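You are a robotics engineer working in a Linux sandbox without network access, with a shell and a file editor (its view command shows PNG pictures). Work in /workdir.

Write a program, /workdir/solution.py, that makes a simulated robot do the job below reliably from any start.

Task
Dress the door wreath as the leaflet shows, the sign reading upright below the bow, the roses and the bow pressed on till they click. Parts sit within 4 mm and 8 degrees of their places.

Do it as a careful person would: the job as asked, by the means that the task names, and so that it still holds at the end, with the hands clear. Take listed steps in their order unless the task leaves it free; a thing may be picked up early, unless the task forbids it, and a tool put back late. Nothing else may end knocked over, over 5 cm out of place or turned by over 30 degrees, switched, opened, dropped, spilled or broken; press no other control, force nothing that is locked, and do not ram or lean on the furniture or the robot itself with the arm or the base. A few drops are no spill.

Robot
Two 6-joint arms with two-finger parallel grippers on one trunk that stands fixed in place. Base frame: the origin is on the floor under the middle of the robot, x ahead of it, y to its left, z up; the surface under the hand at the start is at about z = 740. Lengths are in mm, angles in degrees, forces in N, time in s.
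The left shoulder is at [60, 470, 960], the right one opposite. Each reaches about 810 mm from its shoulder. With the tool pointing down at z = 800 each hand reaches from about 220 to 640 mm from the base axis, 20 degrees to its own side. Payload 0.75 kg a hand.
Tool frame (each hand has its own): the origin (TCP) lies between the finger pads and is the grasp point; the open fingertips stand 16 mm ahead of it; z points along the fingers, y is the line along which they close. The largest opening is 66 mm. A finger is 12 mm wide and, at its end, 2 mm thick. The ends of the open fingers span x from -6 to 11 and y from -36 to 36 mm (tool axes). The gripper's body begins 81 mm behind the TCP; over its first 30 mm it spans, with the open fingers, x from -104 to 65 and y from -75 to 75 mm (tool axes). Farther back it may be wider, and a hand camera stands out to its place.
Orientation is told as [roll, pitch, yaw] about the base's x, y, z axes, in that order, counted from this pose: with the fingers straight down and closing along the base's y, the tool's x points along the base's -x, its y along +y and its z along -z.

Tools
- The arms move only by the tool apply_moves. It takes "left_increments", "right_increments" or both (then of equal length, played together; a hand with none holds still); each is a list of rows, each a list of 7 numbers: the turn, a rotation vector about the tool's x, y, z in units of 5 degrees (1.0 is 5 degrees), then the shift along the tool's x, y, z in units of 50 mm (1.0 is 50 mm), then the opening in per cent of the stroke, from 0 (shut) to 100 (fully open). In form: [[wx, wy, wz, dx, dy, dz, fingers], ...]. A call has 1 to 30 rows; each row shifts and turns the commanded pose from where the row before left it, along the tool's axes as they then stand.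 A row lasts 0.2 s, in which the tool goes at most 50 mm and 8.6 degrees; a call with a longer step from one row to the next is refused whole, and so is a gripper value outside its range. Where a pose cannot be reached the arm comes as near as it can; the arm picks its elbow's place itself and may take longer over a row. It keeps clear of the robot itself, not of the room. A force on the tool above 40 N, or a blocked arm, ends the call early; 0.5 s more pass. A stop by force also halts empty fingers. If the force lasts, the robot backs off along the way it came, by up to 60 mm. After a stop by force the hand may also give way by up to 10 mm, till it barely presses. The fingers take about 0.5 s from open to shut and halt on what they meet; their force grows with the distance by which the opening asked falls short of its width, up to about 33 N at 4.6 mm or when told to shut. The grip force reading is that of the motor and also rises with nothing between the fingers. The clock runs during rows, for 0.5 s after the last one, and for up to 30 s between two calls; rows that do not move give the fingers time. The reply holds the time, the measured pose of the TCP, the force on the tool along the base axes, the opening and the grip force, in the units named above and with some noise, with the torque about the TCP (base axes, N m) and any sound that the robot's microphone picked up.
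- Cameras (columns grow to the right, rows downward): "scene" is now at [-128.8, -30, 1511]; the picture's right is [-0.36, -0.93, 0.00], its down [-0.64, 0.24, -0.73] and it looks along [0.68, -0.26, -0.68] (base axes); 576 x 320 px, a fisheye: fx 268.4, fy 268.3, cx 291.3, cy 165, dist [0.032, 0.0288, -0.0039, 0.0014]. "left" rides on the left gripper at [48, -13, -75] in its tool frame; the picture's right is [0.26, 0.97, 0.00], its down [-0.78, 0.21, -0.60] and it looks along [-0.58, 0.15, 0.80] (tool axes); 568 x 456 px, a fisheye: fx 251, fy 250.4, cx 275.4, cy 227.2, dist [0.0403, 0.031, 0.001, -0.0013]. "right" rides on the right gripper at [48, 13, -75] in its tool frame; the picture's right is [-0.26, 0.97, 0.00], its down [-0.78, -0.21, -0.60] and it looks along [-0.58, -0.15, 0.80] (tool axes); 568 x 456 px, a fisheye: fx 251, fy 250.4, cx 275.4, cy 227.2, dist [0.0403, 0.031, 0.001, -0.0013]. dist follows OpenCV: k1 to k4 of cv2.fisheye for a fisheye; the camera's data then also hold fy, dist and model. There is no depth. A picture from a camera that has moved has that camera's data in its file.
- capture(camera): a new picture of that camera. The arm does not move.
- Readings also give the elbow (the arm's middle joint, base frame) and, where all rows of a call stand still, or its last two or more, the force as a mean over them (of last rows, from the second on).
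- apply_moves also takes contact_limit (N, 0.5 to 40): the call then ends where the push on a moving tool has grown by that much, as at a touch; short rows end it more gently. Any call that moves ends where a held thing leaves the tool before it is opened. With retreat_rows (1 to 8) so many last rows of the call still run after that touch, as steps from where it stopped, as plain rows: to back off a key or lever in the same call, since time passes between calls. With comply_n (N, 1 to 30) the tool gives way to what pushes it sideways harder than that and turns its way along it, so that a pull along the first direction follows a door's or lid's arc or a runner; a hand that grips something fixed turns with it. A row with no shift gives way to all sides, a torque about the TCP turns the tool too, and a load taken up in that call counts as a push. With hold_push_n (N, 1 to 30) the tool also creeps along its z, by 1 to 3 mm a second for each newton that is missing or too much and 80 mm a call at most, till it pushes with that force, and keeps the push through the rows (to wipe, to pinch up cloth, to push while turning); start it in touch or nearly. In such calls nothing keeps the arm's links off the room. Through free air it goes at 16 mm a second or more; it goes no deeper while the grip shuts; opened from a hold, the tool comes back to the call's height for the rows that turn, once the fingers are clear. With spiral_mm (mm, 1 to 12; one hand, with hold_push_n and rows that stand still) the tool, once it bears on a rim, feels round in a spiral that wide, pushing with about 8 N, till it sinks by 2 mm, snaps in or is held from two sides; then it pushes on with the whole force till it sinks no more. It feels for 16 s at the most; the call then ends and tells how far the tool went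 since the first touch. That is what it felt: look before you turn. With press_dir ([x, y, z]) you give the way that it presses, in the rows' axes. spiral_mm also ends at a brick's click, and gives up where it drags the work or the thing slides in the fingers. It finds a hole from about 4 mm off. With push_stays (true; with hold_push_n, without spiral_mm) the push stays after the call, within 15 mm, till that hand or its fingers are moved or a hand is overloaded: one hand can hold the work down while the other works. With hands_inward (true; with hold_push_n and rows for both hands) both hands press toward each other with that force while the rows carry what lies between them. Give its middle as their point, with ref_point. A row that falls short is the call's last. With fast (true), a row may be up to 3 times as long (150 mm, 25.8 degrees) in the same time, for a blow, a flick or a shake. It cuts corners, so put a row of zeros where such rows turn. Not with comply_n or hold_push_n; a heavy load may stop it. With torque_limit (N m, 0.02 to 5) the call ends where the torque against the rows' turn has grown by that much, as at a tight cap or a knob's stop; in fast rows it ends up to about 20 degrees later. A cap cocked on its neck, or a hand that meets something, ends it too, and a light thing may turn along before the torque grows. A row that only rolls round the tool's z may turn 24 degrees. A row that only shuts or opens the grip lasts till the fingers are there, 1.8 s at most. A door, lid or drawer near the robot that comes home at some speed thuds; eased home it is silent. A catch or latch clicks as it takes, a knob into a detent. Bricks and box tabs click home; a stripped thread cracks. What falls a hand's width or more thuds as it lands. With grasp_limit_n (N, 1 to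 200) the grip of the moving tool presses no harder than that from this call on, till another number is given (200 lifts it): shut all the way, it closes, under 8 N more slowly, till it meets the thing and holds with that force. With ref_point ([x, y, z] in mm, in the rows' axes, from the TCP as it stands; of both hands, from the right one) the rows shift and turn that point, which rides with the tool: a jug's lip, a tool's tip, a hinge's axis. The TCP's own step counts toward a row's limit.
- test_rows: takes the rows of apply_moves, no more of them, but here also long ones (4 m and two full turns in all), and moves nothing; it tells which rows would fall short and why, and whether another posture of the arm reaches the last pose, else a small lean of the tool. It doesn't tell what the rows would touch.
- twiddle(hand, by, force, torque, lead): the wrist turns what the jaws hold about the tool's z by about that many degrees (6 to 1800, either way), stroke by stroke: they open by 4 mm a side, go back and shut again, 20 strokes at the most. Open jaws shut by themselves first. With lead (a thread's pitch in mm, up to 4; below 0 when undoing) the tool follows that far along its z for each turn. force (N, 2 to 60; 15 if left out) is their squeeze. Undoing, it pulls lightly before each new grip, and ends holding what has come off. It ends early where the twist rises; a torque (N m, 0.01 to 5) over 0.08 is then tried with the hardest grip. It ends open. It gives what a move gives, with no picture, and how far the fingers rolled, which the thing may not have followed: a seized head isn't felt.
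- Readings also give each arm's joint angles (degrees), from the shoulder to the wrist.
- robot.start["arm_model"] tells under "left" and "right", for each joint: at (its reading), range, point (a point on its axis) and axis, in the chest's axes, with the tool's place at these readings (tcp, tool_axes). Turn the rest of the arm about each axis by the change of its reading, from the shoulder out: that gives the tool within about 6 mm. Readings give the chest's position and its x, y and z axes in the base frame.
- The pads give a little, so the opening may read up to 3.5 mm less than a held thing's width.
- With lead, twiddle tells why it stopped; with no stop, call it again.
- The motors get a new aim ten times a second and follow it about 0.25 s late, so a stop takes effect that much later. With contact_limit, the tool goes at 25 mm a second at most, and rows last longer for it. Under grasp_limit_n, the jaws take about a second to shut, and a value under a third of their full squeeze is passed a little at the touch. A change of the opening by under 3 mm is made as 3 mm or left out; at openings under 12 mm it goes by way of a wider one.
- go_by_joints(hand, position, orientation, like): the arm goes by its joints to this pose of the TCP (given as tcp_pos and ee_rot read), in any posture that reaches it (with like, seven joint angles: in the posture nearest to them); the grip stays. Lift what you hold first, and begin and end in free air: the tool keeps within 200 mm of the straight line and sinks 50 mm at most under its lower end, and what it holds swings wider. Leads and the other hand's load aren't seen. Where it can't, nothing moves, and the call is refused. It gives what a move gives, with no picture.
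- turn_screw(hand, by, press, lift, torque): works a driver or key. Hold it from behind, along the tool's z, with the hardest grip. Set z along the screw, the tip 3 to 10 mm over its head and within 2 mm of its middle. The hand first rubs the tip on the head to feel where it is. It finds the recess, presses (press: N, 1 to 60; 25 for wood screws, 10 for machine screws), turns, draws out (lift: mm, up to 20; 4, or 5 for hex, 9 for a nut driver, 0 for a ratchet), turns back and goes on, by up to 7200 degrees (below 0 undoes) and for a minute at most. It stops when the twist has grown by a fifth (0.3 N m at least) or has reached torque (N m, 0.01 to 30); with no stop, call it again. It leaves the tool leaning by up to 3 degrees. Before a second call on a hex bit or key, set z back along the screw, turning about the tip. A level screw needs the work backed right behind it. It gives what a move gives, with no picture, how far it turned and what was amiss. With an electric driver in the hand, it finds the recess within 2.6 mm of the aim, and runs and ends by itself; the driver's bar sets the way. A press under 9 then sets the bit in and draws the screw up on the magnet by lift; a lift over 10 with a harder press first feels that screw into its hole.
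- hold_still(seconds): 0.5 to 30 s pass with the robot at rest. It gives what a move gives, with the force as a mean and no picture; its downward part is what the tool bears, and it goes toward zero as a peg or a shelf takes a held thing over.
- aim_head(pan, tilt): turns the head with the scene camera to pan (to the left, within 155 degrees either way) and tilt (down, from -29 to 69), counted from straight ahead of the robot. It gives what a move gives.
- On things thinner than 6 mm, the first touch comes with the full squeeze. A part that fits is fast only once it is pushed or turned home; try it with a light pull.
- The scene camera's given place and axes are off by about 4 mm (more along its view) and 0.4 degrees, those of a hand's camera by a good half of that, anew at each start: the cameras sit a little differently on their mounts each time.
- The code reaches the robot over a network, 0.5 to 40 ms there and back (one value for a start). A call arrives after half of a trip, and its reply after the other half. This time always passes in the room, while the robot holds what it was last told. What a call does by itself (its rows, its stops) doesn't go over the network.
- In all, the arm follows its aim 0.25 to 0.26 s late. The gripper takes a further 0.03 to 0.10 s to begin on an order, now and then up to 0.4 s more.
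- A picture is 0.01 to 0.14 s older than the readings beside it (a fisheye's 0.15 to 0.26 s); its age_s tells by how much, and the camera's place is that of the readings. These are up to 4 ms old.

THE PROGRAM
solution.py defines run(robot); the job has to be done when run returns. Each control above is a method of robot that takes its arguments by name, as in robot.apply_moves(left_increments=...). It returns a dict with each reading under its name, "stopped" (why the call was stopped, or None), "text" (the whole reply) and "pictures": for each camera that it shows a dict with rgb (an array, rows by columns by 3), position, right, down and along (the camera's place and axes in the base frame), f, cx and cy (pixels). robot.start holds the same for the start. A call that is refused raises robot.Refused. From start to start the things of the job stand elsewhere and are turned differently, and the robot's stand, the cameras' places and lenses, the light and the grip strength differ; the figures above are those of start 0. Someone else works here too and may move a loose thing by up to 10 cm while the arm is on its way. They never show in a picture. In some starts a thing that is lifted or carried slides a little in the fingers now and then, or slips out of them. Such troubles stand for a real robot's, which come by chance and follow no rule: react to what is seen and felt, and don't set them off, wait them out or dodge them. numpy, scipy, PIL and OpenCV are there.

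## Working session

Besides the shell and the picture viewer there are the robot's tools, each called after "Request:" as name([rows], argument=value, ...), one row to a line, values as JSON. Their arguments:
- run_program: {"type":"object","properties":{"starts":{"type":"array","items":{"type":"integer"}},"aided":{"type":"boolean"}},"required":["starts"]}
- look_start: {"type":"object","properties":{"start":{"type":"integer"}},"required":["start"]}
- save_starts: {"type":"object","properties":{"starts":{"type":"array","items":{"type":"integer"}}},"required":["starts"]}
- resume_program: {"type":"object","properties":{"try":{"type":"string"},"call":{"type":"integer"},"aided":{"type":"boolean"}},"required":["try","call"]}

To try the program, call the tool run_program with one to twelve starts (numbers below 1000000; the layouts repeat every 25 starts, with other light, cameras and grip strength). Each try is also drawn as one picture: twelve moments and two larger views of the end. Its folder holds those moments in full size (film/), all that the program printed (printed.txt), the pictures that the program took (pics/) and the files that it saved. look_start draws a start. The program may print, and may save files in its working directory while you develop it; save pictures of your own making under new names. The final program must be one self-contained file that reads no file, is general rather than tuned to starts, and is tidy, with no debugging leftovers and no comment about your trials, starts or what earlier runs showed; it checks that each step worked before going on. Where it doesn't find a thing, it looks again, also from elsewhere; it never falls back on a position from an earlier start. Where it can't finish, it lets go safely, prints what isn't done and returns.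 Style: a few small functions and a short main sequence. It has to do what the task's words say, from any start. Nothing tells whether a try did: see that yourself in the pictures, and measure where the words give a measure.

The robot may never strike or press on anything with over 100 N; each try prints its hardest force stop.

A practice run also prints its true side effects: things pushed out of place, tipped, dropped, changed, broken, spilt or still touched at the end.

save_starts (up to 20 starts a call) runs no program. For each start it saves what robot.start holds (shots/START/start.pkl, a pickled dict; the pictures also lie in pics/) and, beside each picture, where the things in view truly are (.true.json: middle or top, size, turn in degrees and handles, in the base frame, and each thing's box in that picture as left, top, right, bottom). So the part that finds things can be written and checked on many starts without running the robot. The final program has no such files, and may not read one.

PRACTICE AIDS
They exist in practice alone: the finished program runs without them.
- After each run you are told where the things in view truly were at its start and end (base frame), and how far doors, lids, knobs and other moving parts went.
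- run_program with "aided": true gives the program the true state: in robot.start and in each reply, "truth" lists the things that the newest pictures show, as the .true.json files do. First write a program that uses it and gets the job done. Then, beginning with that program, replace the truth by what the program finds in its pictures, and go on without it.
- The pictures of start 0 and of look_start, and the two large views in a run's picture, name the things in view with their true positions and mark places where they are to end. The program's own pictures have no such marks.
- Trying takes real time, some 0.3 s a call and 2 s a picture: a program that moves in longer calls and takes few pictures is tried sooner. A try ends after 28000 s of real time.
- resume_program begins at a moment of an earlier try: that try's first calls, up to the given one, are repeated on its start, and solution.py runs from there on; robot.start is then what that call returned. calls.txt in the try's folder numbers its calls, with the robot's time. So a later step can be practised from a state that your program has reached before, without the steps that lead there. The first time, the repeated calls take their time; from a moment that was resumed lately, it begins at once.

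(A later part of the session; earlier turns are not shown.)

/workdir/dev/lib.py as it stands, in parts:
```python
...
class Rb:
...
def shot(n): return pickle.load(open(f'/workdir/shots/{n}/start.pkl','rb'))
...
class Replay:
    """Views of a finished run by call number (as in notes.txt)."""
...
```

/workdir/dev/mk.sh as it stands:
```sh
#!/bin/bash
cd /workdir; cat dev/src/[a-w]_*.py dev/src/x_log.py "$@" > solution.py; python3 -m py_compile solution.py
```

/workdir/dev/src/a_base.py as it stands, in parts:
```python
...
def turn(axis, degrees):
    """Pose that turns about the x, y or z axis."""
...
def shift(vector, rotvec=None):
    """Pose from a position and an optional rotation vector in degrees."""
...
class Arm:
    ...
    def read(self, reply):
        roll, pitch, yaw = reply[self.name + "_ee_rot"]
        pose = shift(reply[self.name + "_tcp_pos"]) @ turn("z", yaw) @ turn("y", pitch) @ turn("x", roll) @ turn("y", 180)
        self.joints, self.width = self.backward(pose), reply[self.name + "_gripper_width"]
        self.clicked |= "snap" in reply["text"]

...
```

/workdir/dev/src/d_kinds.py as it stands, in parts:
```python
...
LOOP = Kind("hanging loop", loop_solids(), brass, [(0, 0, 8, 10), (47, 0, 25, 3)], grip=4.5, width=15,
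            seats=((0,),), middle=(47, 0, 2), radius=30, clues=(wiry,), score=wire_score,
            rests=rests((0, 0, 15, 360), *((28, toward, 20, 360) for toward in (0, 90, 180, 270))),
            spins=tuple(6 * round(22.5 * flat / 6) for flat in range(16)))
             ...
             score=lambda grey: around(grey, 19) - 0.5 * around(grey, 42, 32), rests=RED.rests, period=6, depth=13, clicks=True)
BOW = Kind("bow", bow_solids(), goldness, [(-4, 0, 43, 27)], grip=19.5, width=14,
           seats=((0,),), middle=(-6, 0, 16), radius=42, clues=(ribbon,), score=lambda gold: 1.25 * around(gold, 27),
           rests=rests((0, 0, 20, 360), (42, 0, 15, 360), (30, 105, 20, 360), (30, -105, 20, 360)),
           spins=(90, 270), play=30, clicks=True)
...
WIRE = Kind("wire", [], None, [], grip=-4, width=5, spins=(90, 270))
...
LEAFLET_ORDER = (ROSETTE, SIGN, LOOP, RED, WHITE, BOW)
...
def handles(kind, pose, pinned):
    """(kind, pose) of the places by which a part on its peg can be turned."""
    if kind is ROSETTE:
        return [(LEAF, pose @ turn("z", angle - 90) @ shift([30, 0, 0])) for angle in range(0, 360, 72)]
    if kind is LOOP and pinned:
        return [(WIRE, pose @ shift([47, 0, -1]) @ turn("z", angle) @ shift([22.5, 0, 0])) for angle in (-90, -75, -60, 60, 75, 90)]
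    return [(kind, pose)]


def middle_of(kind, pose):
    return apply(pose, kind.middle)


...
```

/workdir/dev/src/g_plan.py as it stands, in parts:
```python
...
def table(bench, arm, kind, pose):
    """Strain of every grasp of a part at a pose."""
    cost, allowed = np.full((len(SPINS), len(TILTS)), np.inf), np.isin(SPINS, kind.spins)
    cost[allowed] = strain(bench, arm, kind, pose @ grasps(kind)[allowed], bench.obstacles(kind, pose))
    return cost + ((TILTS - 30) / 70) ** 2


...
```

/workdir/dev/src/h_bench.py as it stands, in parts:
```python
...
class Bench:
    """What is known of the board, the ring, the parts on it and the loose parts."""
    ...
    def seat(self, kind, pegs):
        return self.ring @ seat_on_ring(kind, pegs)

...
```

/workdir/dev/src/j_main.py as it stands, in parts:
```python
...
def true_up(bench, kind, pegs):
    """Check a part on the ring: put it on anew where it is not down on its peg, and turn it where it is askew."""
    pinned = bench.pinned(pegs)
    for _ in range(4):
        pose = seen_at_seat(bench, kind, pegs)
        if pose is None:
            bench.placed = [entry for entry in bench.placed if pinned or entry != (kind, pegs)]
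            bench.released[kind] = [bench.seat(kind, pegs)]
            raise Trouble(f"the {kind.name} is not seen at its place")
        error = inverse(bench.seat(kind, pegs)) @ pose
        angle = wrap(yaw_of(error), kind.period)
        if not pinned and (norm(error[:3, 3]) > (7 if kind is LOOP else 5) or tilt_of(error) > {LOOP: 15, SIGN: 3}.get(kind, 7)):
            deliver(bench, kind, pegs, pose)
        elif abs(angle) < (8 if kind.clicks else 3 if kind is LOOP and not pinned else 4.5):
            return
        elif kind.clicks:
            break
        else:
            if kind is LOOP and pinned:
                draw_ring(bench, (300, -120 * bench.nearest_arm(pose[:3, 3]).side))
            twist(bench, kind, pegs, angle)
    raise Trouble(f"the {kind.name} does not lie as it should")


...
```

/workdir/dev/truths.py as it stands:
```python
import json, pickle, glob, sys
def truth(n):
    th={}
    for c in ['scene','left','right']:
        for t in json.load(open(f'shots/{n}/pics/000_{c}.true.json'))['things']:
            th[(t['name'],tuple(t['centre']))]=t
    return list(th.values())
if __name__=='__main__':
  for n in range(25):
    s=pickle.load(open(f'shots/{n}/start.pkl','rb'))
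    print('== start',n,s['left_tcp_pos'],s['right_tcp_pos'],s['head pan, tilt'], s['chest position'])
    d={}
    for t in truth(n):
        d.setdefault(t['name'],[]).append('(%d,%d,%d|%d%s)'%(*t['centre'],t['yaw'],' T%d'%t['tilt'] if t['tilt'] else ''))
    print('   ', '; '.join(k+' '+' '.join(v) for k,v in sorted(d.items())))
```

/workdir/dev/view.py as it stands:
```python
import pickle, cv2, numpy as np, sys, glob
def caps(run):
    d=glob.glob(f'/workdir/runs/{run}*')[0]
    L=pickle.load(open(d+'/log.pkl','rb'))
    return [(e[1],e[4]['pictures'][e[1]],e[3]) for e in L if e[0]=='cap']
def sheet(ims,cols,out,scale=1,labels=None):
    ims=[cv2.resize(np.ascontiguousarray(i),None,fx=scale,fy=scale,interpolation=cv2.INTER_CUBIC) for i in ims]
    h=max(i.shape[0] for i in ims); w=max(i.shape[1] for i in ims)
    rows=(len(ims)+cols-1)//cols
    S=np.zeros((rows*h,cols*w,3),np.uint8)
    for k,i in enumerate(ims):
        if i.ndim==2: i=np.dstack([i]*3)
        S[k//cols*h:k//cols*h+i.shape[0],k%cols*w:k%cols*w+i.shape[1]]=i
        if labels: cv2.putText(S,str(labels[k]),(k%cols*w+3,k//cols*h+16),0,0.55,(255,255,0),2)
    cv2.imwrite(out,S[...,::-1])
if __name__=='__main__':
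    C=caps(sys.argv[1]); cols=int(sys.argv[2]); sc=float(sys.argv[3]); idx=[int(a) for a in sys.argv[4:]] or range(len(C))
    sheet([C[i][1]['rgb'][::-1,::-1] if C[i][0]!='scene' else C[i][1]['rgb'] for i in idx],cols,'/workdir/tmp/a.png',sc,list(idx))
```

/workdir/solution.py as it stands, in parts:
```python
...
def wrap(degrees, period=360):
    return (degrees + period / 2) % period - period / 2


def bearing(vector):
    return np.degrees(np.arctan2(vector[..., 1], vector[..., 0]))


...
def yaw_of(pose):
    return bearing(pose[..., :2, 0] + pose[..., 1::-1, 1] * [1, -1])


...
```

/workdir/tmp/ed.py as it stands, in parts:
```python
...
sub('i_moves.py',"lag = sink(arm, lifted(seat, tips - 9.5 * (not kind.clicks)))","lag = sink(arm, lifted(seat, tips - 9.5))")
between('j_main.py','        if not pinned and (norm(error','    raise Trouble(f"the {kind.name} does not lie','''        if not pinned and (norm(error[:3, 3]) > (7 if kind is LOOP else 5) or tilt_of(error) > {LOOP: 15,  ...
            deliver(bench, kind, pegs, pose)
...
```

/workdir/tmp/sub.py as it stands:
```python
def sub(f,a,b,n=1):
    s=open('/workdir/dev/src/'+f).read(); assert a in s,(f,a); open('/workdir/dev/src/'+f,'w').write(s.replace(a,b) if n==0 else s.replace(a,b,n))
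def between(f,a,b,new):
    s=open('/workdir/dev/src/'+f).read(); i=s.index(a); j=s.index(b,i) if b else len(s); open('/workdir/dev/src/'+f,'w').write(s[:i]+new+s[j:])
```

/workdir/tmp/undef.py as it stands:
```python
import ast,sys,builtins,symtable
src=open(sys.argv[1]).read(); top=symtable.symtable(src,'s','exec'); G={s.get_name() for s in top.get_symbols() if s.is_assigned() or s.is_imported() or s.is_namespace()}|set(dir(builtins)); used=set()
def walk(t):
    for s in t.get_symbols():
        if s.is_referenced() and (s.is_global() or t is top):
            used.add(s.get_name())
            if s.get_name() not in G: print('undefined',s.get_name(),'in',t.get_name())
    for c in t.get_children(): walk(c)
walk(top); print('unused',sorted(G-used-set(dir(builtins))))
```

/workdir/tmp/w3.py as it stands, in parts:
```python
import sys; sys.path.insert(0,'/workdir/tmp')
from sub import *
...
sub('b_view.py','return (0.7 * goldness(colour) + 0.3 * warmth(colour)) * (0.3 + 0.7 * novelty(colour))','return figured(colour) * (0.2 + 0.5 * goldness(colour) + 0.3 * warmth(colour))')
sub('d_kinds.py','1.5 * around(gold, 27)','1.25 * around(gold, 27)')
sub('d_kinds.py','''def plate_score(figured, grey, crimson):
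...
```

```bash
cd /workdir; cat > tmp/w4.py <<'E'
exec(open('/workdir/dev/lib.py').read())
R=Replay(36,22)
b=Bench(Rb(shot(0))); b.arms=[R.arms['right'],R.arms['left']]
for bulk in (BOW.bulk,[(0,22,22,27),(0,-22,22,27),(-22,0,28,20)]):
  BOW.bulk=bulk
  for bx,ry in ((440,-50),(470,0),(470,50),(500,50),(500,80),(520,-30)):
    b.board=shift([bx,ry/2,749]); b.ring=shift([bx-72,ry,775])
    b.placed=[(k,p) for k in LEAFLET_ORDER for p in k.seats if k is not LOOP]
    pose=b.seat(LOOP,(0,))
    out=[]
    for ang in (-90,-75,-60,-45,45,60,75,90):
        out.append(min(table(b,a,WIRE,pose @ shift([47, 0, -1]) @ turn("z", ang) @ shift([22.5, 0, 0])).min() for a in b.arms))
    print(bx,ry,np.array(out))
E
timeout 200 python3 -u tmp/w4.py; grep -h "check hanging" runs/029_start*/notes.txt | wc -l; cat dev/tries.py | head -40
```

```text
440 -50 [  inf   inf 15.92 11.48   inf   inf   inf   inf]
470 0 [inf inf inf inf inf inf inf inf]
470 50 [ inf  inf  inf  inf 9.68  inf  inf  inf]
500 50 [  inf   inf   inf   inf 12.67   inf   inf   inf]
500 80 [inf inf inf inf  9. inf inf inf]
520 -30 [inf inf inf inf inf inf inf inf]
440 -50 [ 2.97  2.68  2.77  3.01   inf   inf 15.8   6.79]
470 0 [  inf  9.48  9.35 11.51   inf 15.37   inf   inf]
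470 50 [ inf  inf  inf  inf 8.6  6.39 6.24 7.95]
500 50 [  inf   inf   inf   inf 12.14 13.95 10.11   inf]
500 80 [ inf  inf  inf  inf 8.48 8.72 6.73 9.25]
520 -30 [inf inf inf inf inf inf inf inf]
74
import sys,re,glob,numpy as np
run=int(sys.argv[1]); only=sys.argv[2] if len(sys.argv)>2 else ''
def vec(s): return np.array(s.split(),float)
tot={}
for d in sorted(glob.glob(f'/workdir/runs/{run:03d}_start*')):
    cur=None; rows=[]
    for l in open(d+'/notes.txt'):
        m=re.match(r'\[(\d+)\] (.*)',l)
        if not m: continue
        n,t=m.groups()
        if t.startswith('grab'): cur=dict(n=n,kind=t[5:8],tries=[],end=''); rows.append(cur)
        elif cur is None: continue
        elif t.startswith('hover'):
            v=re.findall(r'\[([-\d. e+]+)\]',t); q=vec(v[1]); e=None
            if len(v)>2: e=vec(v[2]); tilt=re.search(r'tilt (\d+)',t)[1]
            cur['tries'].append(f"({e[0]:.0f},{e[1]:.0f},z{e[2]-vec(v[0])[2]:.0f},t{tilt})" if e is not None else '()'); cur.setdefault('q',q)
        elif t.startswith('sink'): cur['tries'][-1]+=f"{float(t.split()[1]):.0f}"
        elif t.startswith('slide'): cur['tries'][-1]+='s'
        elif t.startswith('press'): cur['tries'][-1]+='p' if 'False' in t else 'P'
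        elif t.startswith('check'): cur['end']='OK'
        elif t.startswith('TROUBLE') and not cur['end']: cur['end']='FAIL'
    for r in rows:
        if r['tries']:
            tot.setdefault(r['kind'],[]).append(len(r['tries']) if r['end']=='OK' else 0)
            if only=='all' or only and r['kind'] in only or not only and (len(r['tries'])>1 or r['end']!='OK'): print(d.split('start')[1],r['n'],r['kind'],r['q'].astype(int).tolist(),' '.join(r['tries'][:4]),len(r['tries']),r['end'])
for k,v in tot.items(): print(k,''.join(map(str,v)))
```

```bash
cd /workdir; cat > tmp/w5.py <<'E'
import sys; sys.path.insert(0,'/workdir/tmp')
from sub import *
sub('d_kinds.py','goldness, [(-4, 0, 43, 27)], grip','goldness, [(0, 22, 23, 27), (0, -22, 23, 27), (-22, 0, 28, 22)], grip')
sub('d_kinds.py','for angle in (-90, -75, -60, 60, 75, 90)]','for angle in (-90, -75, -60, 60, 75, 90)]')
sub('j_main.py','angle = wrap(yaw_of(error), kind.period)','angle = bearing(middle_of(kind, error)) if kind is LOOP else wrap(yaw_of(error), kind.period)')
sub('j_main.py','3 if kind is LOOP and not pinned else 4.5','4.5 if kind is not LOOP else 5.5 if pinned else 3')
E
python3 tmp/w5.py; dev/mk.sh; python3 tmp/undef.py solution.py; timeout 500 python3 -u tmp/f3.py bow | tail -32; cp -r dev/src old/src_037
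```

```text
unused ['replace']
21_1 bow  33 32 [ 4.2  2.9 29.5] 3 0.45
20_22 bow  48 52 [-12.5   4.6  19. ] 1 0.32
20_24 bow  48 45 [ 0.4 11.6 13. ] -1 0.42
bow 36 err med/max 4.7 10.0 score min/10%/med [0.32 0.49 0.53] time 4.8
```

Request:
run_program(starts=[0,1,2,3,5,12,16,19,21,22,23,24], aided=true)

```text
start 0: the program ran to its end; ended at 1969 s after 1470 calls; force stops 0; side effects: none; picture: runs/037_start0/film.png
truly, at the start (base frame, mm): vine ring middle [490.0, -70.0, 772.0], turned -90.0 degrees; leaf rosette middle [638.0, 267.0, 754.0], turned 117.0 degrees; leaf rosette middle [617.0, 141.0, 754.0], turned -65.0 degrees; leaf rosette middle [496.0, 292.0, 754.0], turned 13.0 degrees; leaf rosette middle [504.0, 144.0, 754.0], turned -15.0 degrees; welcome sign middle [380.0, 195.0, 761.0], turned -90.0 degrees; hanging loop middle [612.0, -270.0, 754.0], turned -90.0 degrees; red rose head middle [365.0, -260.0, 771.0], turned -90.0 degrees; red rose head middle [412.0, -381.0, 771.0], turned 167.0 degrees; red rose head middle [587.0, -456.0, 771.0], turned -92.0 degrees; red rose head middle [511.0, -537.0, 762.0], turned -33.0 degrees; white rose head middle [526.0, -352.0, 769.0], turned -52.0 degrees; white rose head middle [437.0, -257.0, 769.0], turned -11.0 degrees; white rose head middle [399.0, -524.0, 760.0], turned 123.0 degrees; gold bow middle [665.0, -381.0, 763.0], turned 179.0 degrees; wreath board middle [495.0, -70.0, 749.0], turned -90.0 degrees
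truly, at the end (base frame, mm): vine ring middle [423.0, -55.0, 772.0], turned -87.0 degrees; leaf rosette middle [492.0, 23.0, 780.0], turned 57.0 degrees; leaf rosette middle [497.0, -126.0, 780.0], turned -88.0 degrees; leaf rosette middle [353.0, 11.0, 780.0], turned -16.0 degrees; leaf rosette middle [356.0, -132.0, 780.0], turned -89.0 degrees; welcome sign middle [423.0, -54.0, 777.0], turned -87.0 degrees; hanging loop middle [555.0, -49.0, 779.0], turned -88.0 degrees; red rose head middle [490.0, 19.0, 808.0], turned 25.0 degrees; red rose head middle [349.0, 12.0, 808.0], turned -40.0 degrees; red rose head middle [497.0, -122.0, 808.0], turned -42.0 degrees; red rose head middle [356.0, -129.0, 808.0], turned 41.0 degrees; white rose head middle [323.0, -60.0, 807.0], turned 21.0 degrees; white rose head middle [418.0, 45.0, 807.0], turned 72.0 degrees; white rose head middle [428.0, -155.0, 807.0], turned 151.0 degrees; gold bow middle [510.0, -51.0, 800.0], turned -88.0 degrees; folded pink t-shirt middle [495.0, 475.0, 771.0], turned -89.0 degrees
The wreath is dressed.

start 1: the program ran to its end; ended at 2093 s after 1557 calls; force stops 0; side effects: wr ring on the floor; wr leaves3 on the floor; wr leaves4 on the floor; wr red1 is still touched; picture: runs/037_start1/film.png
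truly, at the start (base frame, mm): vine ring middle [562.0, 23.0, 772.0], turned 4.0 degrees; leaf rosette middle [688.0, 370.0, 754.0], turned -157.0 degrees; leaf rosette middle [656.0, 238.0, 754.0], turned -65.0 degrees; leaf rosette middle [542.0, 359.0, 754.0], turned -40.0 degrees; leaf rosette middle [543.0, 241.0, 754.0], turned -15.0 degrees; welcome sign middle [419.0, 292.0, 761.0], turned -90.0 degrees; hanging loop middle [652.0, -173.0, 754.0], turned -90.0 degrees; red rose head middle [373.0, -3.0, 771.0], turned 155.0 degrees; red rose head middle [490.0, -248.0, 771.0], turned -90.0 degrees; red rose head middle [438.0, -428.0, 762.0], turned 168.0 degrees; red rose head middle [567.0, -266.0, 771.0], turned 92.0 degrees; white rose head middle [370.0, -236.0, 769.0], turned 0.0 degrees; white rose head middle [553.0, -152.0, 769.0], turned -96.0 degrees; white rose head middle [487.0, -333.0, 769.0], turned -90.0 degrees; gold bow middle [674.0, -387.0, 758.0], turned 64.0 degrees; wreath board middle [534.0, 27.0, 749.0], turned -90.0 degrees
truly, at the end (base frame, mm): vine ring middle [228.0, 139.0, 85.0], turned -34.0 degrees; leaf rosette middle [147.0, 129.0, 138.0], turned 77.0 degrees; leaf rosette middle [199.0, -2.0, 51.0], turned -103.0 degrees; leaf rosette middle [51.0, 265.0, 5.0], turned -70.0 degrees; leaf rosette middle [299.0, 135.0, 6.0], turned -40.0 degrees; welcome sign middle [202.0, 115.0, 49.0], turned -26.0 degrees; hanging loop middle [165.0, 74.0, 51.0], turned -166.0 degrees; red rose head middle [132.0, 112.0, 122.0], turned 82.0 degrees; red rose head middle [441.0, -118.0, 771.0], turned 7.0 degrees; red rose head middle [532.0, -281.0, 771.0], turned 122.0 degrees; red rose head middle [532.0, -207.0, 771.0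], turned 57.0 degrees; white rose head middle [370.0, -236.0, 769.0], turned 0.0 degrees; white rose head middle [553.0, -152.0, 769.0], turned -96.0 degrees; white rose head middle [487.0, -333.0, 769.0], turned -90.0 degrees; gold bow middle [674.0, -387.0, 758.0], turned 64.0 degrees; folded pink t-shirt middle [545.0, 575.0, 771.0], turned -89.0 degrees
261 the fingers did not close on the peg as they should
997 the ring is not in sight
1073 the ring is not in sight
1150 the ring is not in sight
1230 the ring is not in sight
1305 the ring is not in sight
1382 the ring is not in sight
1459 the ring is not in sight
1535 the ring is not in sight
Not done: the red rose on the bottom left peg (the ring is not in sight).
Not done: the red rose on the top right peg (not put on).
Not done: the red rose on the bottom right peg (not put on).
Not done: the white rose on the left peg (not put on).
Not done: the white rose on the bottom peg (not put on).
Not done: the white rose on the right peg (not put on).
Not done: the bow on the top peg (not put on).

start 2: the program ran to its end; ended at 3159 s after 2283 calls; force stops 0; side effects: none; picture: runs/037_start2/film.png
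truly, at the start (base frame, mm): vine ring middle [490.0, -70.0, 772.0], turned -90.0 degrees; leaf rosette middle [632.0, 299.0, 754.0], turned 100.0 degrees; leaf rosette middle [617.0, 141.0, 754.0], turned -65.0 degrees; leaf rosette middle [502.0, 277.0, 754.0], turned -80.0 degrees; leaf rosette middle [504.0, 144.0, 754.0], turned -15.0 degrees; welcome sign middle [380.0, 195.0, 761.0], turned -90.0 degrees; hanging loop middle [612.0, -270.0, 754.0], turned -90.0 degrees; red rose head middle [365.0, -260.0, 771.0], turned -90.0 degrees; red rose head middle [450.0, -345.0, 771.0], turned -90.0 degrees; red rose head middle [322.0, -420.0, 771.0], turned -157.0 degrees; red rose head middle [566.0, -490.0, 759.0], turned 4.0 degrees; white rose head middle [534.0, -396.0, 769.0], turned 34.0 degrees; white rose head middle [463.0, -243.0, 769.0], turned -37.0 degrees; white rose head middle [393.0, -518.0, 760.0], turned -7.0 degrees; gold bow middle [724.0, -299.0, 754.0], turned 73.0 degrees; wreath board middle [495.0, -70.0, 749.0], turned -90.0 degrees
truly, at the end (base frame, mm): vine ring middle [357.0, 11.0, 772.0], turned -86.0 degrees; leaf rosette middle [425.0, 89.0, 780.0], turned 56.0 degrees; leaf rosette middle [427.0, -55.0, 780.0], turned 168.0 degrees; leaf rosette middle [282.0, 73.0, 780.0], turned -88.0 degrees; leaf rosette middle [291.0, -68.0, 780.0], turned -83.0 degrees; welcome sign middle [356.0, 11.0, 777.0], turned -86.0 degrees; hanging loop middle [488.0, 18.0, 777.0], turned -88.0 degrees; red rose head middle [423.0, 86.0, 808.0], turned 36.0 degrees; red rose head middle [282.0, 77.0, 808.0], turned 41.0 degrees; red rose head middle [432.0, -55.0, 808.0], turned 117.0 degrees; red rose head middle [290.0, -64.0, 808.0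], turned -140.0 degrees; white rose head middle [257.0, 4.0, 807.0], turned 70.0 degrees; white rose head middle [350.0, 111.0, 807.0], turned -94.0 degrees; white rose head middle [363.0, -89.0, 807.0], turned 30.0 degrees; gold bow middle [578.0, -184.0, 763.0], turned 4.0 degrees; folded pink t-shirt middle [495.0, 475.0, 771.0], turned -89.0 degrees
533 the left arm stopped short: stopped in row 8 (left hand): the held thing left the tool; the commanded pose is now the measured one
1407 the right arm stopped short: stopped in row 17 (right hand): the held thing left the tool; the commanded pose is now the measured one
1662 the bow would not go onto its peg
1762 the bow would not go onto its peg
1866 the bow would not go onto its peg
1965 the bow would not go onto its peg
2064 the bow would not go onto its peg
2164 the bow would not go onto its peg
2262 the bow would not go onto its peg
Not done: the bow on the top peg (the bow would not go onto its peg).

start 3: the program ran to its end; ended at 2483 s after 1799 calls; force stops 0; side effects: none; picture: runs/037_start3/film.png
truly, at the start (base frame, mm): vine ring middle [490.0, 80.0, 772.0], turned -90.0 degrees; leaf rosette middle [668.0, 433.0, 754.0], turned 80.0 degrees; leaf rosette middle [640.0, 305.0, 754.0], turned -126.0 degrees; leaf rosette middle [487.0, 436.0, 754.0], turned -106.0 degrees; leaf rosette middle [504.0, 294.0, 754.0], turned -15.0 degrees; welcome sign middle [380.0, 345.0, 761.0], turned -90.0 degrees; hanging loop middle [612.0, -120.0, 754.0], turned -90.0 degrees; red rose head middle [365.0, -110.0, 771.0], turned -90.0 degrees; red rose head middle [473.0, -193.0, 771.0], turned -21.0 degrees; red rose head middle [343.0, -231.0, 771.0], turned 87.0 degrees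; red rose head middle [593.0, -405.0, 762.0], turned 6.0 degrees; white rose head middle [440.0, -417.0, 760.0], turned 34.0 degrees; white rose head middle [513.0, -99.0, 769.0], turned 55.0 degrees; white rose head middle [447.0, -280.0, 769.0], turned -90.0 degrees; gold bow middle [649.0, -258.0, 763.0], turned 45.0 degrees; wreath board middle [495.0, 80.0, 749.0], turned -90.0 degrees
truly, at the end (base frame, mm): vine ring middle [423.0, 26.0, 772.0], turned -89.0 degrees; leaf rosette middle [495.0, 101.0, 780.0], turned 57.0 degrees; leaf rosette middle [491.0, -43.0, 780.0], turned -177.0 degrees; leaf rosette middle [348.0, 95.0, 780.0], turned -163.0 degrees; leaf rosette middle [358.0, -46.0, 780.0], turned -12.0 degrees; welcome sign middle [424.0, 27.0, 777.0], turned -89.0 degrees; hanging loop middle [556.0, 29.0, 779.0], turned -87.0 degrees; red rose head middle [493.0, 98.0, 808.0], turned -30.0 degrees; red rose head middle [352.0, 96.0, 808.0], turned 65.0 degrees; red rose head middle [495.0, -44.0, 810.0], turned -146.0 degrees; red rose head middle [353.0, -45.0, 808.0], turned 117.0 degrees; white rose head middle [424.0, -74.0, 807.0], turned 16.0 degrees; white rose head middle [422.0, 126.0, 807.0], turned 5.0 degrees; white rose head middle [323.0, 25.0, 807.0], turned -33.0 degrees; gold bow middle [511.0, 27.0, 800.0], turned -90.0 degrees; folded pink t-shirt middle [495.0, 625.0, 771.0], turned -89.0 degrees
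1040 the red rose would not go onto its peg
1363 the white rose would not go onto its peg
1735 the fingers did not close on the leaf as they should
1767 the fingers did not close on the leaf as they should
Not done: the leaf rosette on the top right peg (the fingers did not close on the leaf as they should).

start 5: the program ran to its end; ended at 1898 s after 1408 calls; force stops 0; side effects: none; picture: runs/037_start5/film.png
truly, at the start (base frame, mm): vine ring middle [413.0, 27.0, 772.0], turned -95.0 degrees; leaf rosette middle [656.0, 193.0, 754.0], turned 3.0 degrees; leaf rosette middle [617.0, -11.0, 754.0], turned -100.0 degrees; leaf rosette middle [503.0, 362.0, 754.0], turned -40.0 degrees; leaf rosette middle [504.0, 244.0, 754.0], turned -15.0 degrees; welcome sign middle [380.0, 295.0, 761.0], turned -90.0 degrees; hanging loop middle [609.0, -132.0, 754.0], turned -71.0 degrees; red rose head middle [365.0, -160.0, 771.0], turned -90.0 degrees; red rose head middle [460.0, -235.0, 771.0], turned 105.0 degrees; red rose head middle [324.0, -351.0, 771.0], turned 156.0 degrees; red rose head middle [583.0, -390.0, 759.0], turned 66.0 degrees; white rose head middle [365.0, -245.0, 769.0], turned -90.0 degrees; white rose head middle [496.0, -156.0, 769.0], turned 101.0 degrees; white rose head middle [416.0, -418.0, 760.0], turned 135.0 degrees; gold bow middle [621.0, -275.0, 763.0], turned -36.0 degrees; wreath board middle [495.0, 30.0, 749.0], turned -90.0 degrees
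truly, at the end (base frame, mm): vine ring middle [412.0, 29.0, 772.0], turned -93.0 degrees; leaf rosette middle [490.0, 98.0, 780.0], turned 51.0 degrees; leaf rosette middle [341.0, -39.0, 780.0], turned -22.0 degrees; leaf rosette middle [346.0, 99.0, 780.0], turned -93.0 degrees; leaf rosette middle [479.0, -50.0, 780.0], turned -94.0 degrees; welcome sign middle [412.0, 28.0, 777.0], turned -93.0 degrees; hanging loop middle [544.0, 21.0, 779.0], turned -93.0 degrees; red rose head middle [487.0, 95.0, 808.0], turned -23.0 degrees; red rose head middle [346.0, 103.0, 808.0], turned 80.0 degrees; red rose head middle [479.0, -46.0, 808.0], turned 60.0 degrees; red rose head middle [337.0, -38.0, 808.0], turned -92.0 degrees; white rose head middle [312.0, 34.0, 807.0], turned -55.0 degrees; white rose head middle [418.0, 128.0, 807.0], turned 163.0 degrees; white rose head middle [406.0, -71.0, 807.0], turned 131.0 degrees; gold bow middle [499.0, 24.0, 800.0], turned -94.0 degrees; folded pink t-shirt middle [495.0, 575.0, 771.0], turned -89.0 degrees
249 the leaf rosette is no longer where it was
The wreath is dressed.

start 12: the program ran to its end; ended at 2678 s after 1934 calls; force stops 0; side effects: none; picture: runs/037_start12/film.png
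truly, at the start (base frame, mm): vine ring middle [503.0, -13.0, 772.0], turned -91.0 degrees; leaf rosette middle [685.0, 338.0, 754.0], turned 112.0 degrees; leaf rosette middle [633.0, 196.0, 754.0], turned -66.0 degrees; leaf rosette middle [532.0, 352.0, 754.0], turned 177.0 degrees; leaf rosette middle [480.0, 222.0, 754.0], turned -102.0 degrees; welcome sign middle [397.0, 254.0, 761.0], turned -91.0 degrees; hanging loop middle [605.0, -220.0, 754.0], turned 114.0 degrees; red rose head middle [332.0, -138.0, 771.0], turned -165.0 degrees; red rose head middle [458.0, -287.0, 771.0], turned -91.0 degrees; red rose head middle [590.0, -323.0, 771.0], turned 59.0 degrees; red rose head middle [539.0, -508.0, 762.0], turned -137.0 degrees; white rose head middle [309.0, 118.0, 760.0], turned -7.0 degrees; white rose head middle [505.0, -178.0, 769.0], turned 84.0 degrees; white rose head middle [386.0, -464.0, 760.0], turned -153.0 degrees; gold bow middle [747.0, -318.0, 754.0], turned -95.0 degrees; wreath board middle [508.0, -13.0, 749.0], turned -91.0 degrees
truly, at the end (base frame, mm): vine ring middle [443.0, -9.0, 772.0], turned -89.0 degrees; leaf rosette middle [515.0, 66.0, 780.0], turned 54.0 degrees; leaf rosette middle [512.0, -80.0, 780.0], turned -162.0 degrees; leaf rosette middle [368.0, 63.0, 780.0], turned 127.0 degrees; leaf rosette middle [374.0, -86.0, 780.0], turned -90.0 degrees; welcome sign middle [442.0, -9.0, 777.0], turned -89.0 degrees; hanging loop middle [574.0, -7.0, 777.0], turned -90.0 degrees; red rose head middle [512.0, 63.0, 808.0], turned -70.0 degrees; red rose head middle [370.0, 60.0, 808.0], turned -130.0 degrees; red rose head middle [515.0, -78.0, 808.0], turned 112.0 degrees; red rose head middle [374.0,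 -82.0, 808.0], turned -80.0 degrees; white rose head middle [343.0, -12.0, 807.0], turned -10.0 degrees; white rose head middle [445.0, -109.0, 807.0], turned 96.0 degrees; white rose head middle [440.0, 91.0, 807.0], turned -15.0 degrees; gold bow middle [781.0, -330.0, 753.0], turned -51.0 degrees; folded pink t-shirt middle [495.0, 525.0, 771.0], turned -89.0 degrees
1388 the white rose would not go onto its peg
1528 the fingers did not close on the bow as they should
1588 the fingers did not close on the bow as they should
1653 the fingers did not close on the bow as they should
1713 the fingers did not close on the bow as they should
1773 the fingers did not close on the bow as they should
1834 the fingers did not close on the bow as they should
1881 the bow is out of reach
1927 the bow is out of reach
Not done: the bow on the top peg (the bow is out of reach).

start 16: the program ran to its end; ended at 2124 s after 1532 calls; force stops 0; side effects: none; picture: runs/037_start16/film.png
truly, at the start (base frame, mm): vine ring middle [440.0, 130.0, 772.0], turned -90.0 degrees; leaf rosette middle [730.0, 396.0, 745.0], turned 110.0 degrees; leaf rosette middle [596.0, 350.0, 754.0], turned -61.0 degrees; leaf rosette middle [451.0, 477.0, 754.0], turned 63.0 degrees; leaf rosette middle [454.0, 344.0, 754.0], turned -15.0 degrees; welcome sign middle [330.0, 395.0, 761.0], turned -90.0 degrees; hanging loop middle [554.0, -62.0, 754.0], turned 48.0 degrees; red rose head middle [322.0, -39.0, 771.0], turned 107.0 degrees; red rose head middle [400.0, -145.0, 771.0], turned -90.0 degrees; red rose head middle [301.0, -329.0, 762.0], turned 106.0 degrees; red rose head middle [479.0, -342.0, 762.0], turned -3.0 degrees; white rose head middle [315.0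, -145.0, 769.0], turned -90.0 degrees; white rose head middle [456.0, -38.0, 769.0], turned 105.0 degrees; white rose head middle [388.0, -221.0, 769.0], turned -85.0 degrees; gold bow middle [592.0, -201.0, 763.0], turned -100.0 degrees; wreath board middle [445.0, 130.0, 749.0], turned -90.0 degrees
truly, at the end (base frame, mm): vine ring middle [357.0, 107.0, 772.0], turned -91.0 degrees; leaf rosette middle [433.0, 175.0, 780.0], turned -16.0 degrees; leaf rosette middle [427.0, 31.0, 780.0], turned -91.0 degrees; leaf rosette middle [290.0, 182.0, 780.0], turned 52.0 degrees; leaf rosette middle [289.0, 36.0, 780.0], turned -20.0 degrees; welcome sign middle [357.0, 107.0, 777.0], turned -91.0 degrees; hanging loop middle [490.0, 105.0, 779.0], turned -90.0 degrees; red rose head middle [429.0, 176.0, 808.0], turned -164.0 degrees; red rose head middle [288.0, 178.0, 808.0], turned -102.0 degrees; red rose head middle [285.0, 37.0, 808.0], turned 40.0 degrees; red rose head middle [427.0, 35.0, 808.0], turned 106.0 degrees; white rose head middle [257.0, 108.0, 807.0], turned -100.0 degrees; white rose head middle [359.0, 207.0, 807.0], turned 160.0 degrees; white rose head middle [356.0, 7.0, 807.0], turned -67.0 degrees; gold bow middle [445.0, 105.0, 800.0], turned -91.0 degrees; folded pink t-shirt middle [445.0, 675.0, 771.0], turned -89.0 degrees
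The wreath is dressed.

start 19: the program ran to its end; ended at 2248 s after 1649 calls; force stops 0; side effects: none; picture: runs/037_start19/film.png
truly, at the start (base frame, mm): vine ring middle [422.0, 130.0, 772.0], turned -178.0 degrees; leaf rosette middle [610.0, 492.0, 754.0], turned 164.0 degrees; leaf rosette middle [589.0, 322.0, 754.0], turned -94.0 degrees; leaf rosette middle [495.0, 494.0, 754.0], turned -73.0 degrees; leaf rosette middle [454.0, 344.0, 754.0], turned -15.0 degrees; welcome sign middle [330.0, 395.0, 761.0], turned -90.0 degrees; hanging loop middle [620.0, 68.0, 754.0], turned -89.0 degrees; red rose head middle [315.0, -60.0, 771.0], turned -90.0 degrees; red rose head middle [381.0, -139.0, 771.0], turned -155.0 degrees; red rose head middle [289.0, -338.0, 762.0], turned -152.0 degrees; red rose head middle [513.0, -232.0, 771.0], turned 125.0 degrees; white rose head middle [483.0, -139.0, 769.0], turned 105.0 degrees; white rose head middle [457.0, -42.0, 769.0], turned 61.0 degrees; white rose head middle [409.0, -300.0, 760.0], turned -76.0 degrees; gold bow middle [683.0, -232.0, 754.0], turned -70.0 degrees; wreath board middle [445.0, 130.0, 749.0], turned -90.0 degrees
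truly, at the end (base frame, mm): vine ring middle [371.0, 58.0, 772.0], turned -85.0 degrees; leaf rosette middle [297.0, 126.0, 780.0], turned 60.0 degrees; leaf rosette middle [443.0, -7.0, 780.0], turned -159.0 degrees; leaf rosette middle [436.0, 131.0, 780.0], turned -83.0 degrees; leaf rosette middle [310.0, -19.0, 780.0], turned -14.0 degrees; welcome sign middle [371.0, 59.0, 777.0], turned -85.0 degrees; red rose head middle [435.0, 135.0, 808.0], turned -78.0 degrees; red rose head middle [294.0, 123.0, 808.0], turned 178.0 degrees; red rose head middle [306.0, -18.0, 808.0], turned 158.0 degrees; red rose head middle [447.0, -6.0, 808.0], turned -149.0 degrees; white rose head middle [271.0, 50.0, 807.0], turned 151.0 degrees; white rose head middle [362.0, 158.0, 807.0], turned 139.0 degrees; white rose head middle [379.0, -41.0, 807.0], turned -113.0 degrees; gold bow middle [458.0, 67.0, 800.0], turned -89.0 degrees; folded pink t-shirt middle [445.0, 675.0, 771.0], turned -89.0 degrees; folded pink t-shirt middle [455.0, 679.0, 750.0], turned -91.0 degrees
450 the leaf rosette is no longer where it was
1340 the fingers did not close on the bow as they should
1479 the right arm stopped short: something is in the way
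The wreath is dressed.

start 21: the program ran to its end; ended at 2021 s after 1485 calls; force stops 0; side effects: none; picture: runs/037_start21/film.png
truly, at the start (base frame, mm): vine ring middle [422.0, 10.0, 772.0], turned 179.0 degrees; leaf rosette middle [633.0, 397.0, 754.0], turned -112.0 degrees; leaf rosette middle [636.0, 224.0, 754.0], turned 160.0 degrees; leaf rosette middle [501.0, 398.0, 754.0], turned -154.0 degrees; leaf rosette middle [504.0, 244.0, 754.0], turned -15.0 degrees; welcome sign middle [380.0, 295.0, 761.0], turned -90.0 degrees; hanging loop middle [626.0, 100.0, 754.0], turned -36.0 degrees; red rose head middle [382.0, -167.0, 771.0], turned 0.0 degrees; red rose head middle [450.0, -245.0, 771.0], turned -90.0 degrees; red rose head middle [322.0, -422.0, 762.0], turned -6.0 degrees; red rose head middle [547.0, -198.0, 771.0], turned 108.0 degrees; white rose head middle [331.0, -255.0, 769.0], turned 62.0 degrees; white rose head middle [450.0, -160.0, 769.0], turned -90.0 degrees; white rose head middle [493.0, -425.0, 760.0], turned 127.0 degrees; gold bow middle [633.0, -316.0, 763.0], turned -54.0 degrees; wreath board middle [495.0, 30.0, 749.0], turned -90.0 degrees
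truly, at the end (base frame, mm): vine ring middle [426.0, 9.0, 772.0], turned -88.0 degrees; leaf rosette middle [490.0, 82.0, 780.0], turned -163.0 degrees; leaf rosette middle [356.0, -61.0, 780.0], turned 127.0 degrees; leaf rosette middle [349.0, 75.0, 780.0], turned -159.0 degrees; leaf rosette middle [499.0, -63.0, 780.0], turned -88.0 degrees; welcome sign middle [426.0, 10.0, 777.0], turned -88.0 degrees; hanging loop middle [557.0, 15.0, 779.0], turned -87.0 degrees; red rose head middle [493.0, 83.0, 808.0], turned 118.0 degrees; red rose head middle [499.0, -59.0, 808.0], turned -142.0 degrees; red rose head middle [358.0, -65.0, 808.0], turned 51.0 degrees; red rose head middle [352.0, 77.0, 808.0], turned 104.0 degrees; white rose head middle [326.0, 5.0, 807.0], turned 149.0 degrees; white rose head middle [421.0, 109.0, 807.0], turned -140.0 degrees; white rose head middle [430.0, -91.0, 807.0], turned 134.0 degrees; gold bow middle [513.0, 13.0, 800.0], turned -91.0 degrees; folded pink t-shirt middle [495.0, 575.0, 771.0], turned -89.0 degrees
239 the leaf rosette is no longer where it was
The wreath is dressed.

start 22: the program ran to its end; ended at 2501 s after 1786 calls; force stops 0; side effects: none; picture: runs/037_start22/film.png
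truly, at the start (base frame, mm): vine ring middle [490.0, 30.0, 772.0], turned -90.0 degrees; leaf rosette middle [724.0, 384.0, 745.0], turned -134.0 degrees; leaf rosette middle [646.0, 230.0, 754.0], turned 14.0 degrees; leaf rosette middle [481.0, 395.0, 754.0], turned -168.0 degrees; leaf rosette middle [528.0, 245.0, 754.0], turned -3.0 degrees; welcome sign middle [380.0, 295.0, 761.0], turned -90.0 degrees; hanging loop middle [597.0, -184.0, 754.0], turned 37.0 degrees; red rose head middle [365.0, -160.0, 771.0], turned -90.0 degrees; red rose head middle [445.0, -272.0, 771.0], turned 129.0 degrees; red rose head middle [313.0, -411.0, 762.0], turned 18.0 degrees; red rose head middle [570.0, -389.0, 760.0], turned -57.0 degrees; white rose head middle [296.0, -231.0, 758.0], turned 83.0 degrees; white rose head middle [502.0, -150.0, 769.0], turned -150.0 degrees; white rose head middle [449.0, -418.0, 760.0], turned -78.0 degrees; gold bow middle [684.0, -319.0, 764.0], turned -102.0 degrees; wreath board middle [495.0, 30.0, 749.0], turned -90.0 degrees
truly, at the end (base frame, mm): vine ring middle [434.0, 20.0, 772.0], turned -90.0 degrees; leaf rosette middle [505.0, 87.0, 780.0], turned -92.0 degrees; leaf rosette middle [508.0, -52.0, 780.0], turned -19.0 degrees; leaf rosette middle [362.0, 94.0, 780.0], turned 126.0 degrees; leaf rosette middle [367.0, -51.0, 780.0], turned -18.0 degrees; welcome sign middle [435.0, 20.0, 777.0], turned -90.0 degrees; hanging loop middle [567.0, 19.0, 779.0], turned -92.0 degrees; red rose head middle [505.0, 90.0, 808.0], turned -26.0 degrees; red rose head middle [364.0, 91.0, 808.0], turned -111.0 degrees; red rose head middle [363.0, -50.0, 808.0], turned 64.0 degrees; red rose head middle [505.0, -51.0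, 808.0], turned 40.0 degrees; white rose head middle [434.0, -80.0, 807.0], turned -175.0 degrees; white rose head middle [435.0, 120.0, 807.0], turned 157.0 degrees; white rose head middle [334.0, 20.0, 807.0], turned 11.0 degrees; gold bow middle [522.0, 20.0, 800.0], turned -91.0 degrees; folded pink t-shirt middle [495.0, 575.0, 771.0], turned -89.0 degrees
731 the hanging loop would not go onto its peg
1470 the white rose would not go onto its peg
The wreath is dressed.

start 23: the program ran to its end; ended at 2016 s after 1516 calls; force stops 0; side effects: none; picture: runs/037_start23/film.png
truly, at the start (base frame, mm): vine ring middle [516.0, 114.0, 772.0], turned -2.0 degrees; leaf rosette middle [642.0, 485.0, 754.0], turned -112.0 degrees; leaf rosette middle [608.0, 339.0, 754.0], turned -65.0 degrees; leaf rosette middle [493.0, 486.0, 754.0], turned -116.0 degrees; leaf rosette middle [495.0, 342.0, 754.0], turned -15.0 degrees; welcome sign middle [371.0, 392.0, 761.0], turned -90.0 degrees; hanging loop middle [329.0, 32.0, 753.0], turned -87.0 degrees; red rose head middle [358.0, -63.0, 771.0], turned -90.0 degrees; red rose head middle [491.0, -170.0, 771.0], turned 101.0 degrees; red rose head middle [360.0, -157.0, 771.0], turned 115.0 degrees; red rose head middle [590.0, -303.0, 762.0], turned 167.0 degrees; white rose head middle [504.0, -257.0, 769.0], turned 64.0 degrees; white rose head middle [574.0, -74.0, 769.0], turned 56.0 degrees; white rose head middle [382.0, -318.0, 760.0], turned 160.0 degrees; gold bow middle [601.0, -172.0, 763.0], turned -90.0 degrees; wreath board middle [487.0, 128.0, 749.0], turned -90.0 degrees
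truly, at the end (base frame, mm): vine ring middle [408.0, 102.0, 772.0], turned -90.0 degrees; leaf rosette middle [475.0, 171.0, 780.0], turned -162.0 degrees; leaf rosette middle [479.0, 28.0, 780.0], turned -90.0 degrees; leaf rosette middle [333.0, 170.0, 780.0], turned -160.0 degrees; leaf rosette middle [338.0, 26.0, 780.0], turned -90.0 degrees; welcome sign middle [408.0, 101.0, 777.0], turned -90.0 degrees; hanging loop middle [541.0, 102.0, 779.0], turned -90.0 degrees; red rose head middle [479.0, 173.0, 808.0], turned -17.0 degrees; red rose head middle [479.0, 31.0, 808.0], turned 169.0 degrees; red rose head middle [337.0, 172.0, 808.0], turned 67.0 degrees; red rose head middle [338.0, 31.0, 808.0], turned -117.0 degrees; white rose head middle [308.0, 101.0, 807.0], turned 78.0 degrees; white rose head middle [408.0, 202.0, 807.0], turned -155.0 degrees; white rose head middle [409.0, 2.0, 807.0], turned -121.0 degrees; gold bow middle [496.0, 102.0, 800.0], turned -89.0 degrees; folded pink t-shirt middle [495.0, 675.0, 771.0], turned -89.0 degrees
The wreath is dressed.

start 24: the program ran to its end; ended at 1782 s after 1358 calls; force stops 0; side effects: none; picture: runs/037_start24/film.png
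truly, at the start (base frame, mm): vine ring middle [490.0, 30.0, 772.0], turned -90.0 degrees; leaf rosette middle [676.0, 329.0, 754.0], turned 127.0 degrees; leaf rosette middle [613.0, 212.0, 754.0], turned -96.0 degrees; leaf rosette middle [503.0, 362.0, 754.0], turned -40.0 degrees; leaf rosette middle [504.0, 244.0, 754.0], turned -15.0 degrees; welcome sign middle [380.0, 295.0, 761.0], turned -90.0 degrees; hanging loop middle [612.0, -170.0, 754.0], turned -90.0 degrees; red rose head middle [365.0, -160.0, 771.0], turned -90.0 degrees; red rose head middle [417.0, -263.0, 771.0], turned -90.0 degrees; red rose head middle [315.0, -434.0, 762.0], turned -137.0 degrees; red rose head middle [443.0, -423.0, 762.0], turned -76.0 degrees; white rose head middle [320.0, -91.0, 769.0], turned 168.0 degrees; white rose head middle [511.0, -170.0, 769.0], turned 151.0 degrees; white rose head middle [490.0, -325.0, 769.0], turned 161.0 degrees; gold bow middle [641.0, -376.0, 764.0], turned 173.0 degrees; wreath board middle [495.0, 30.0, 749.0], turned -90.0 degrees
truly, at the end (base frame, mm): vine ring middle [419.0, -23.0, 772.0], turned -91.0 degrees; leaf rosette middle [488.0, 51.0, 780.0], turned 126.0 degrees; leaf rosette middle [485.0, -96.0, 780.0], turned -164.0 degrees; leaf rosette middle [350.0, 45.0, 780.0], turned -91.0 degrees; leaf rosette middle [347.0, -97.0, 780.0], turned -93.0 degrees; welcome sign middle [419.0, -23.0, 777.0], turned -91.0 degrees; hanging loop middle [552.0, -25.0, 779.0], turned -90.0 degrees; red rose head middle [491.0, 47.0, 808.0], turned -17.0 degrees; red rose head middle [349.0, 48.0, 808.0], turned -167.0 degrees; red rose head middle [348.0, -93.0, 808.0], turned -116.0 degrees; red rose head middle [489.0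, -95.0, 808.0], turned 49.0 degrees; white rose head middle [420.0, 77.0, 807.0], turned -68.0 degrees; white rose head middle [319.0, -22.0, 807.0], turned -143.0 degrees; white rose head middle [418.0, -123.0, 807.0], turned 152.0 degrees; gold bow middle [507.0, -24.0, 800.0], turned -90.0 degrees; folded pink t-shirt middle [495.0, 575.0, 771.0], turned -89.0 degrees
The wreath is dressed.
```

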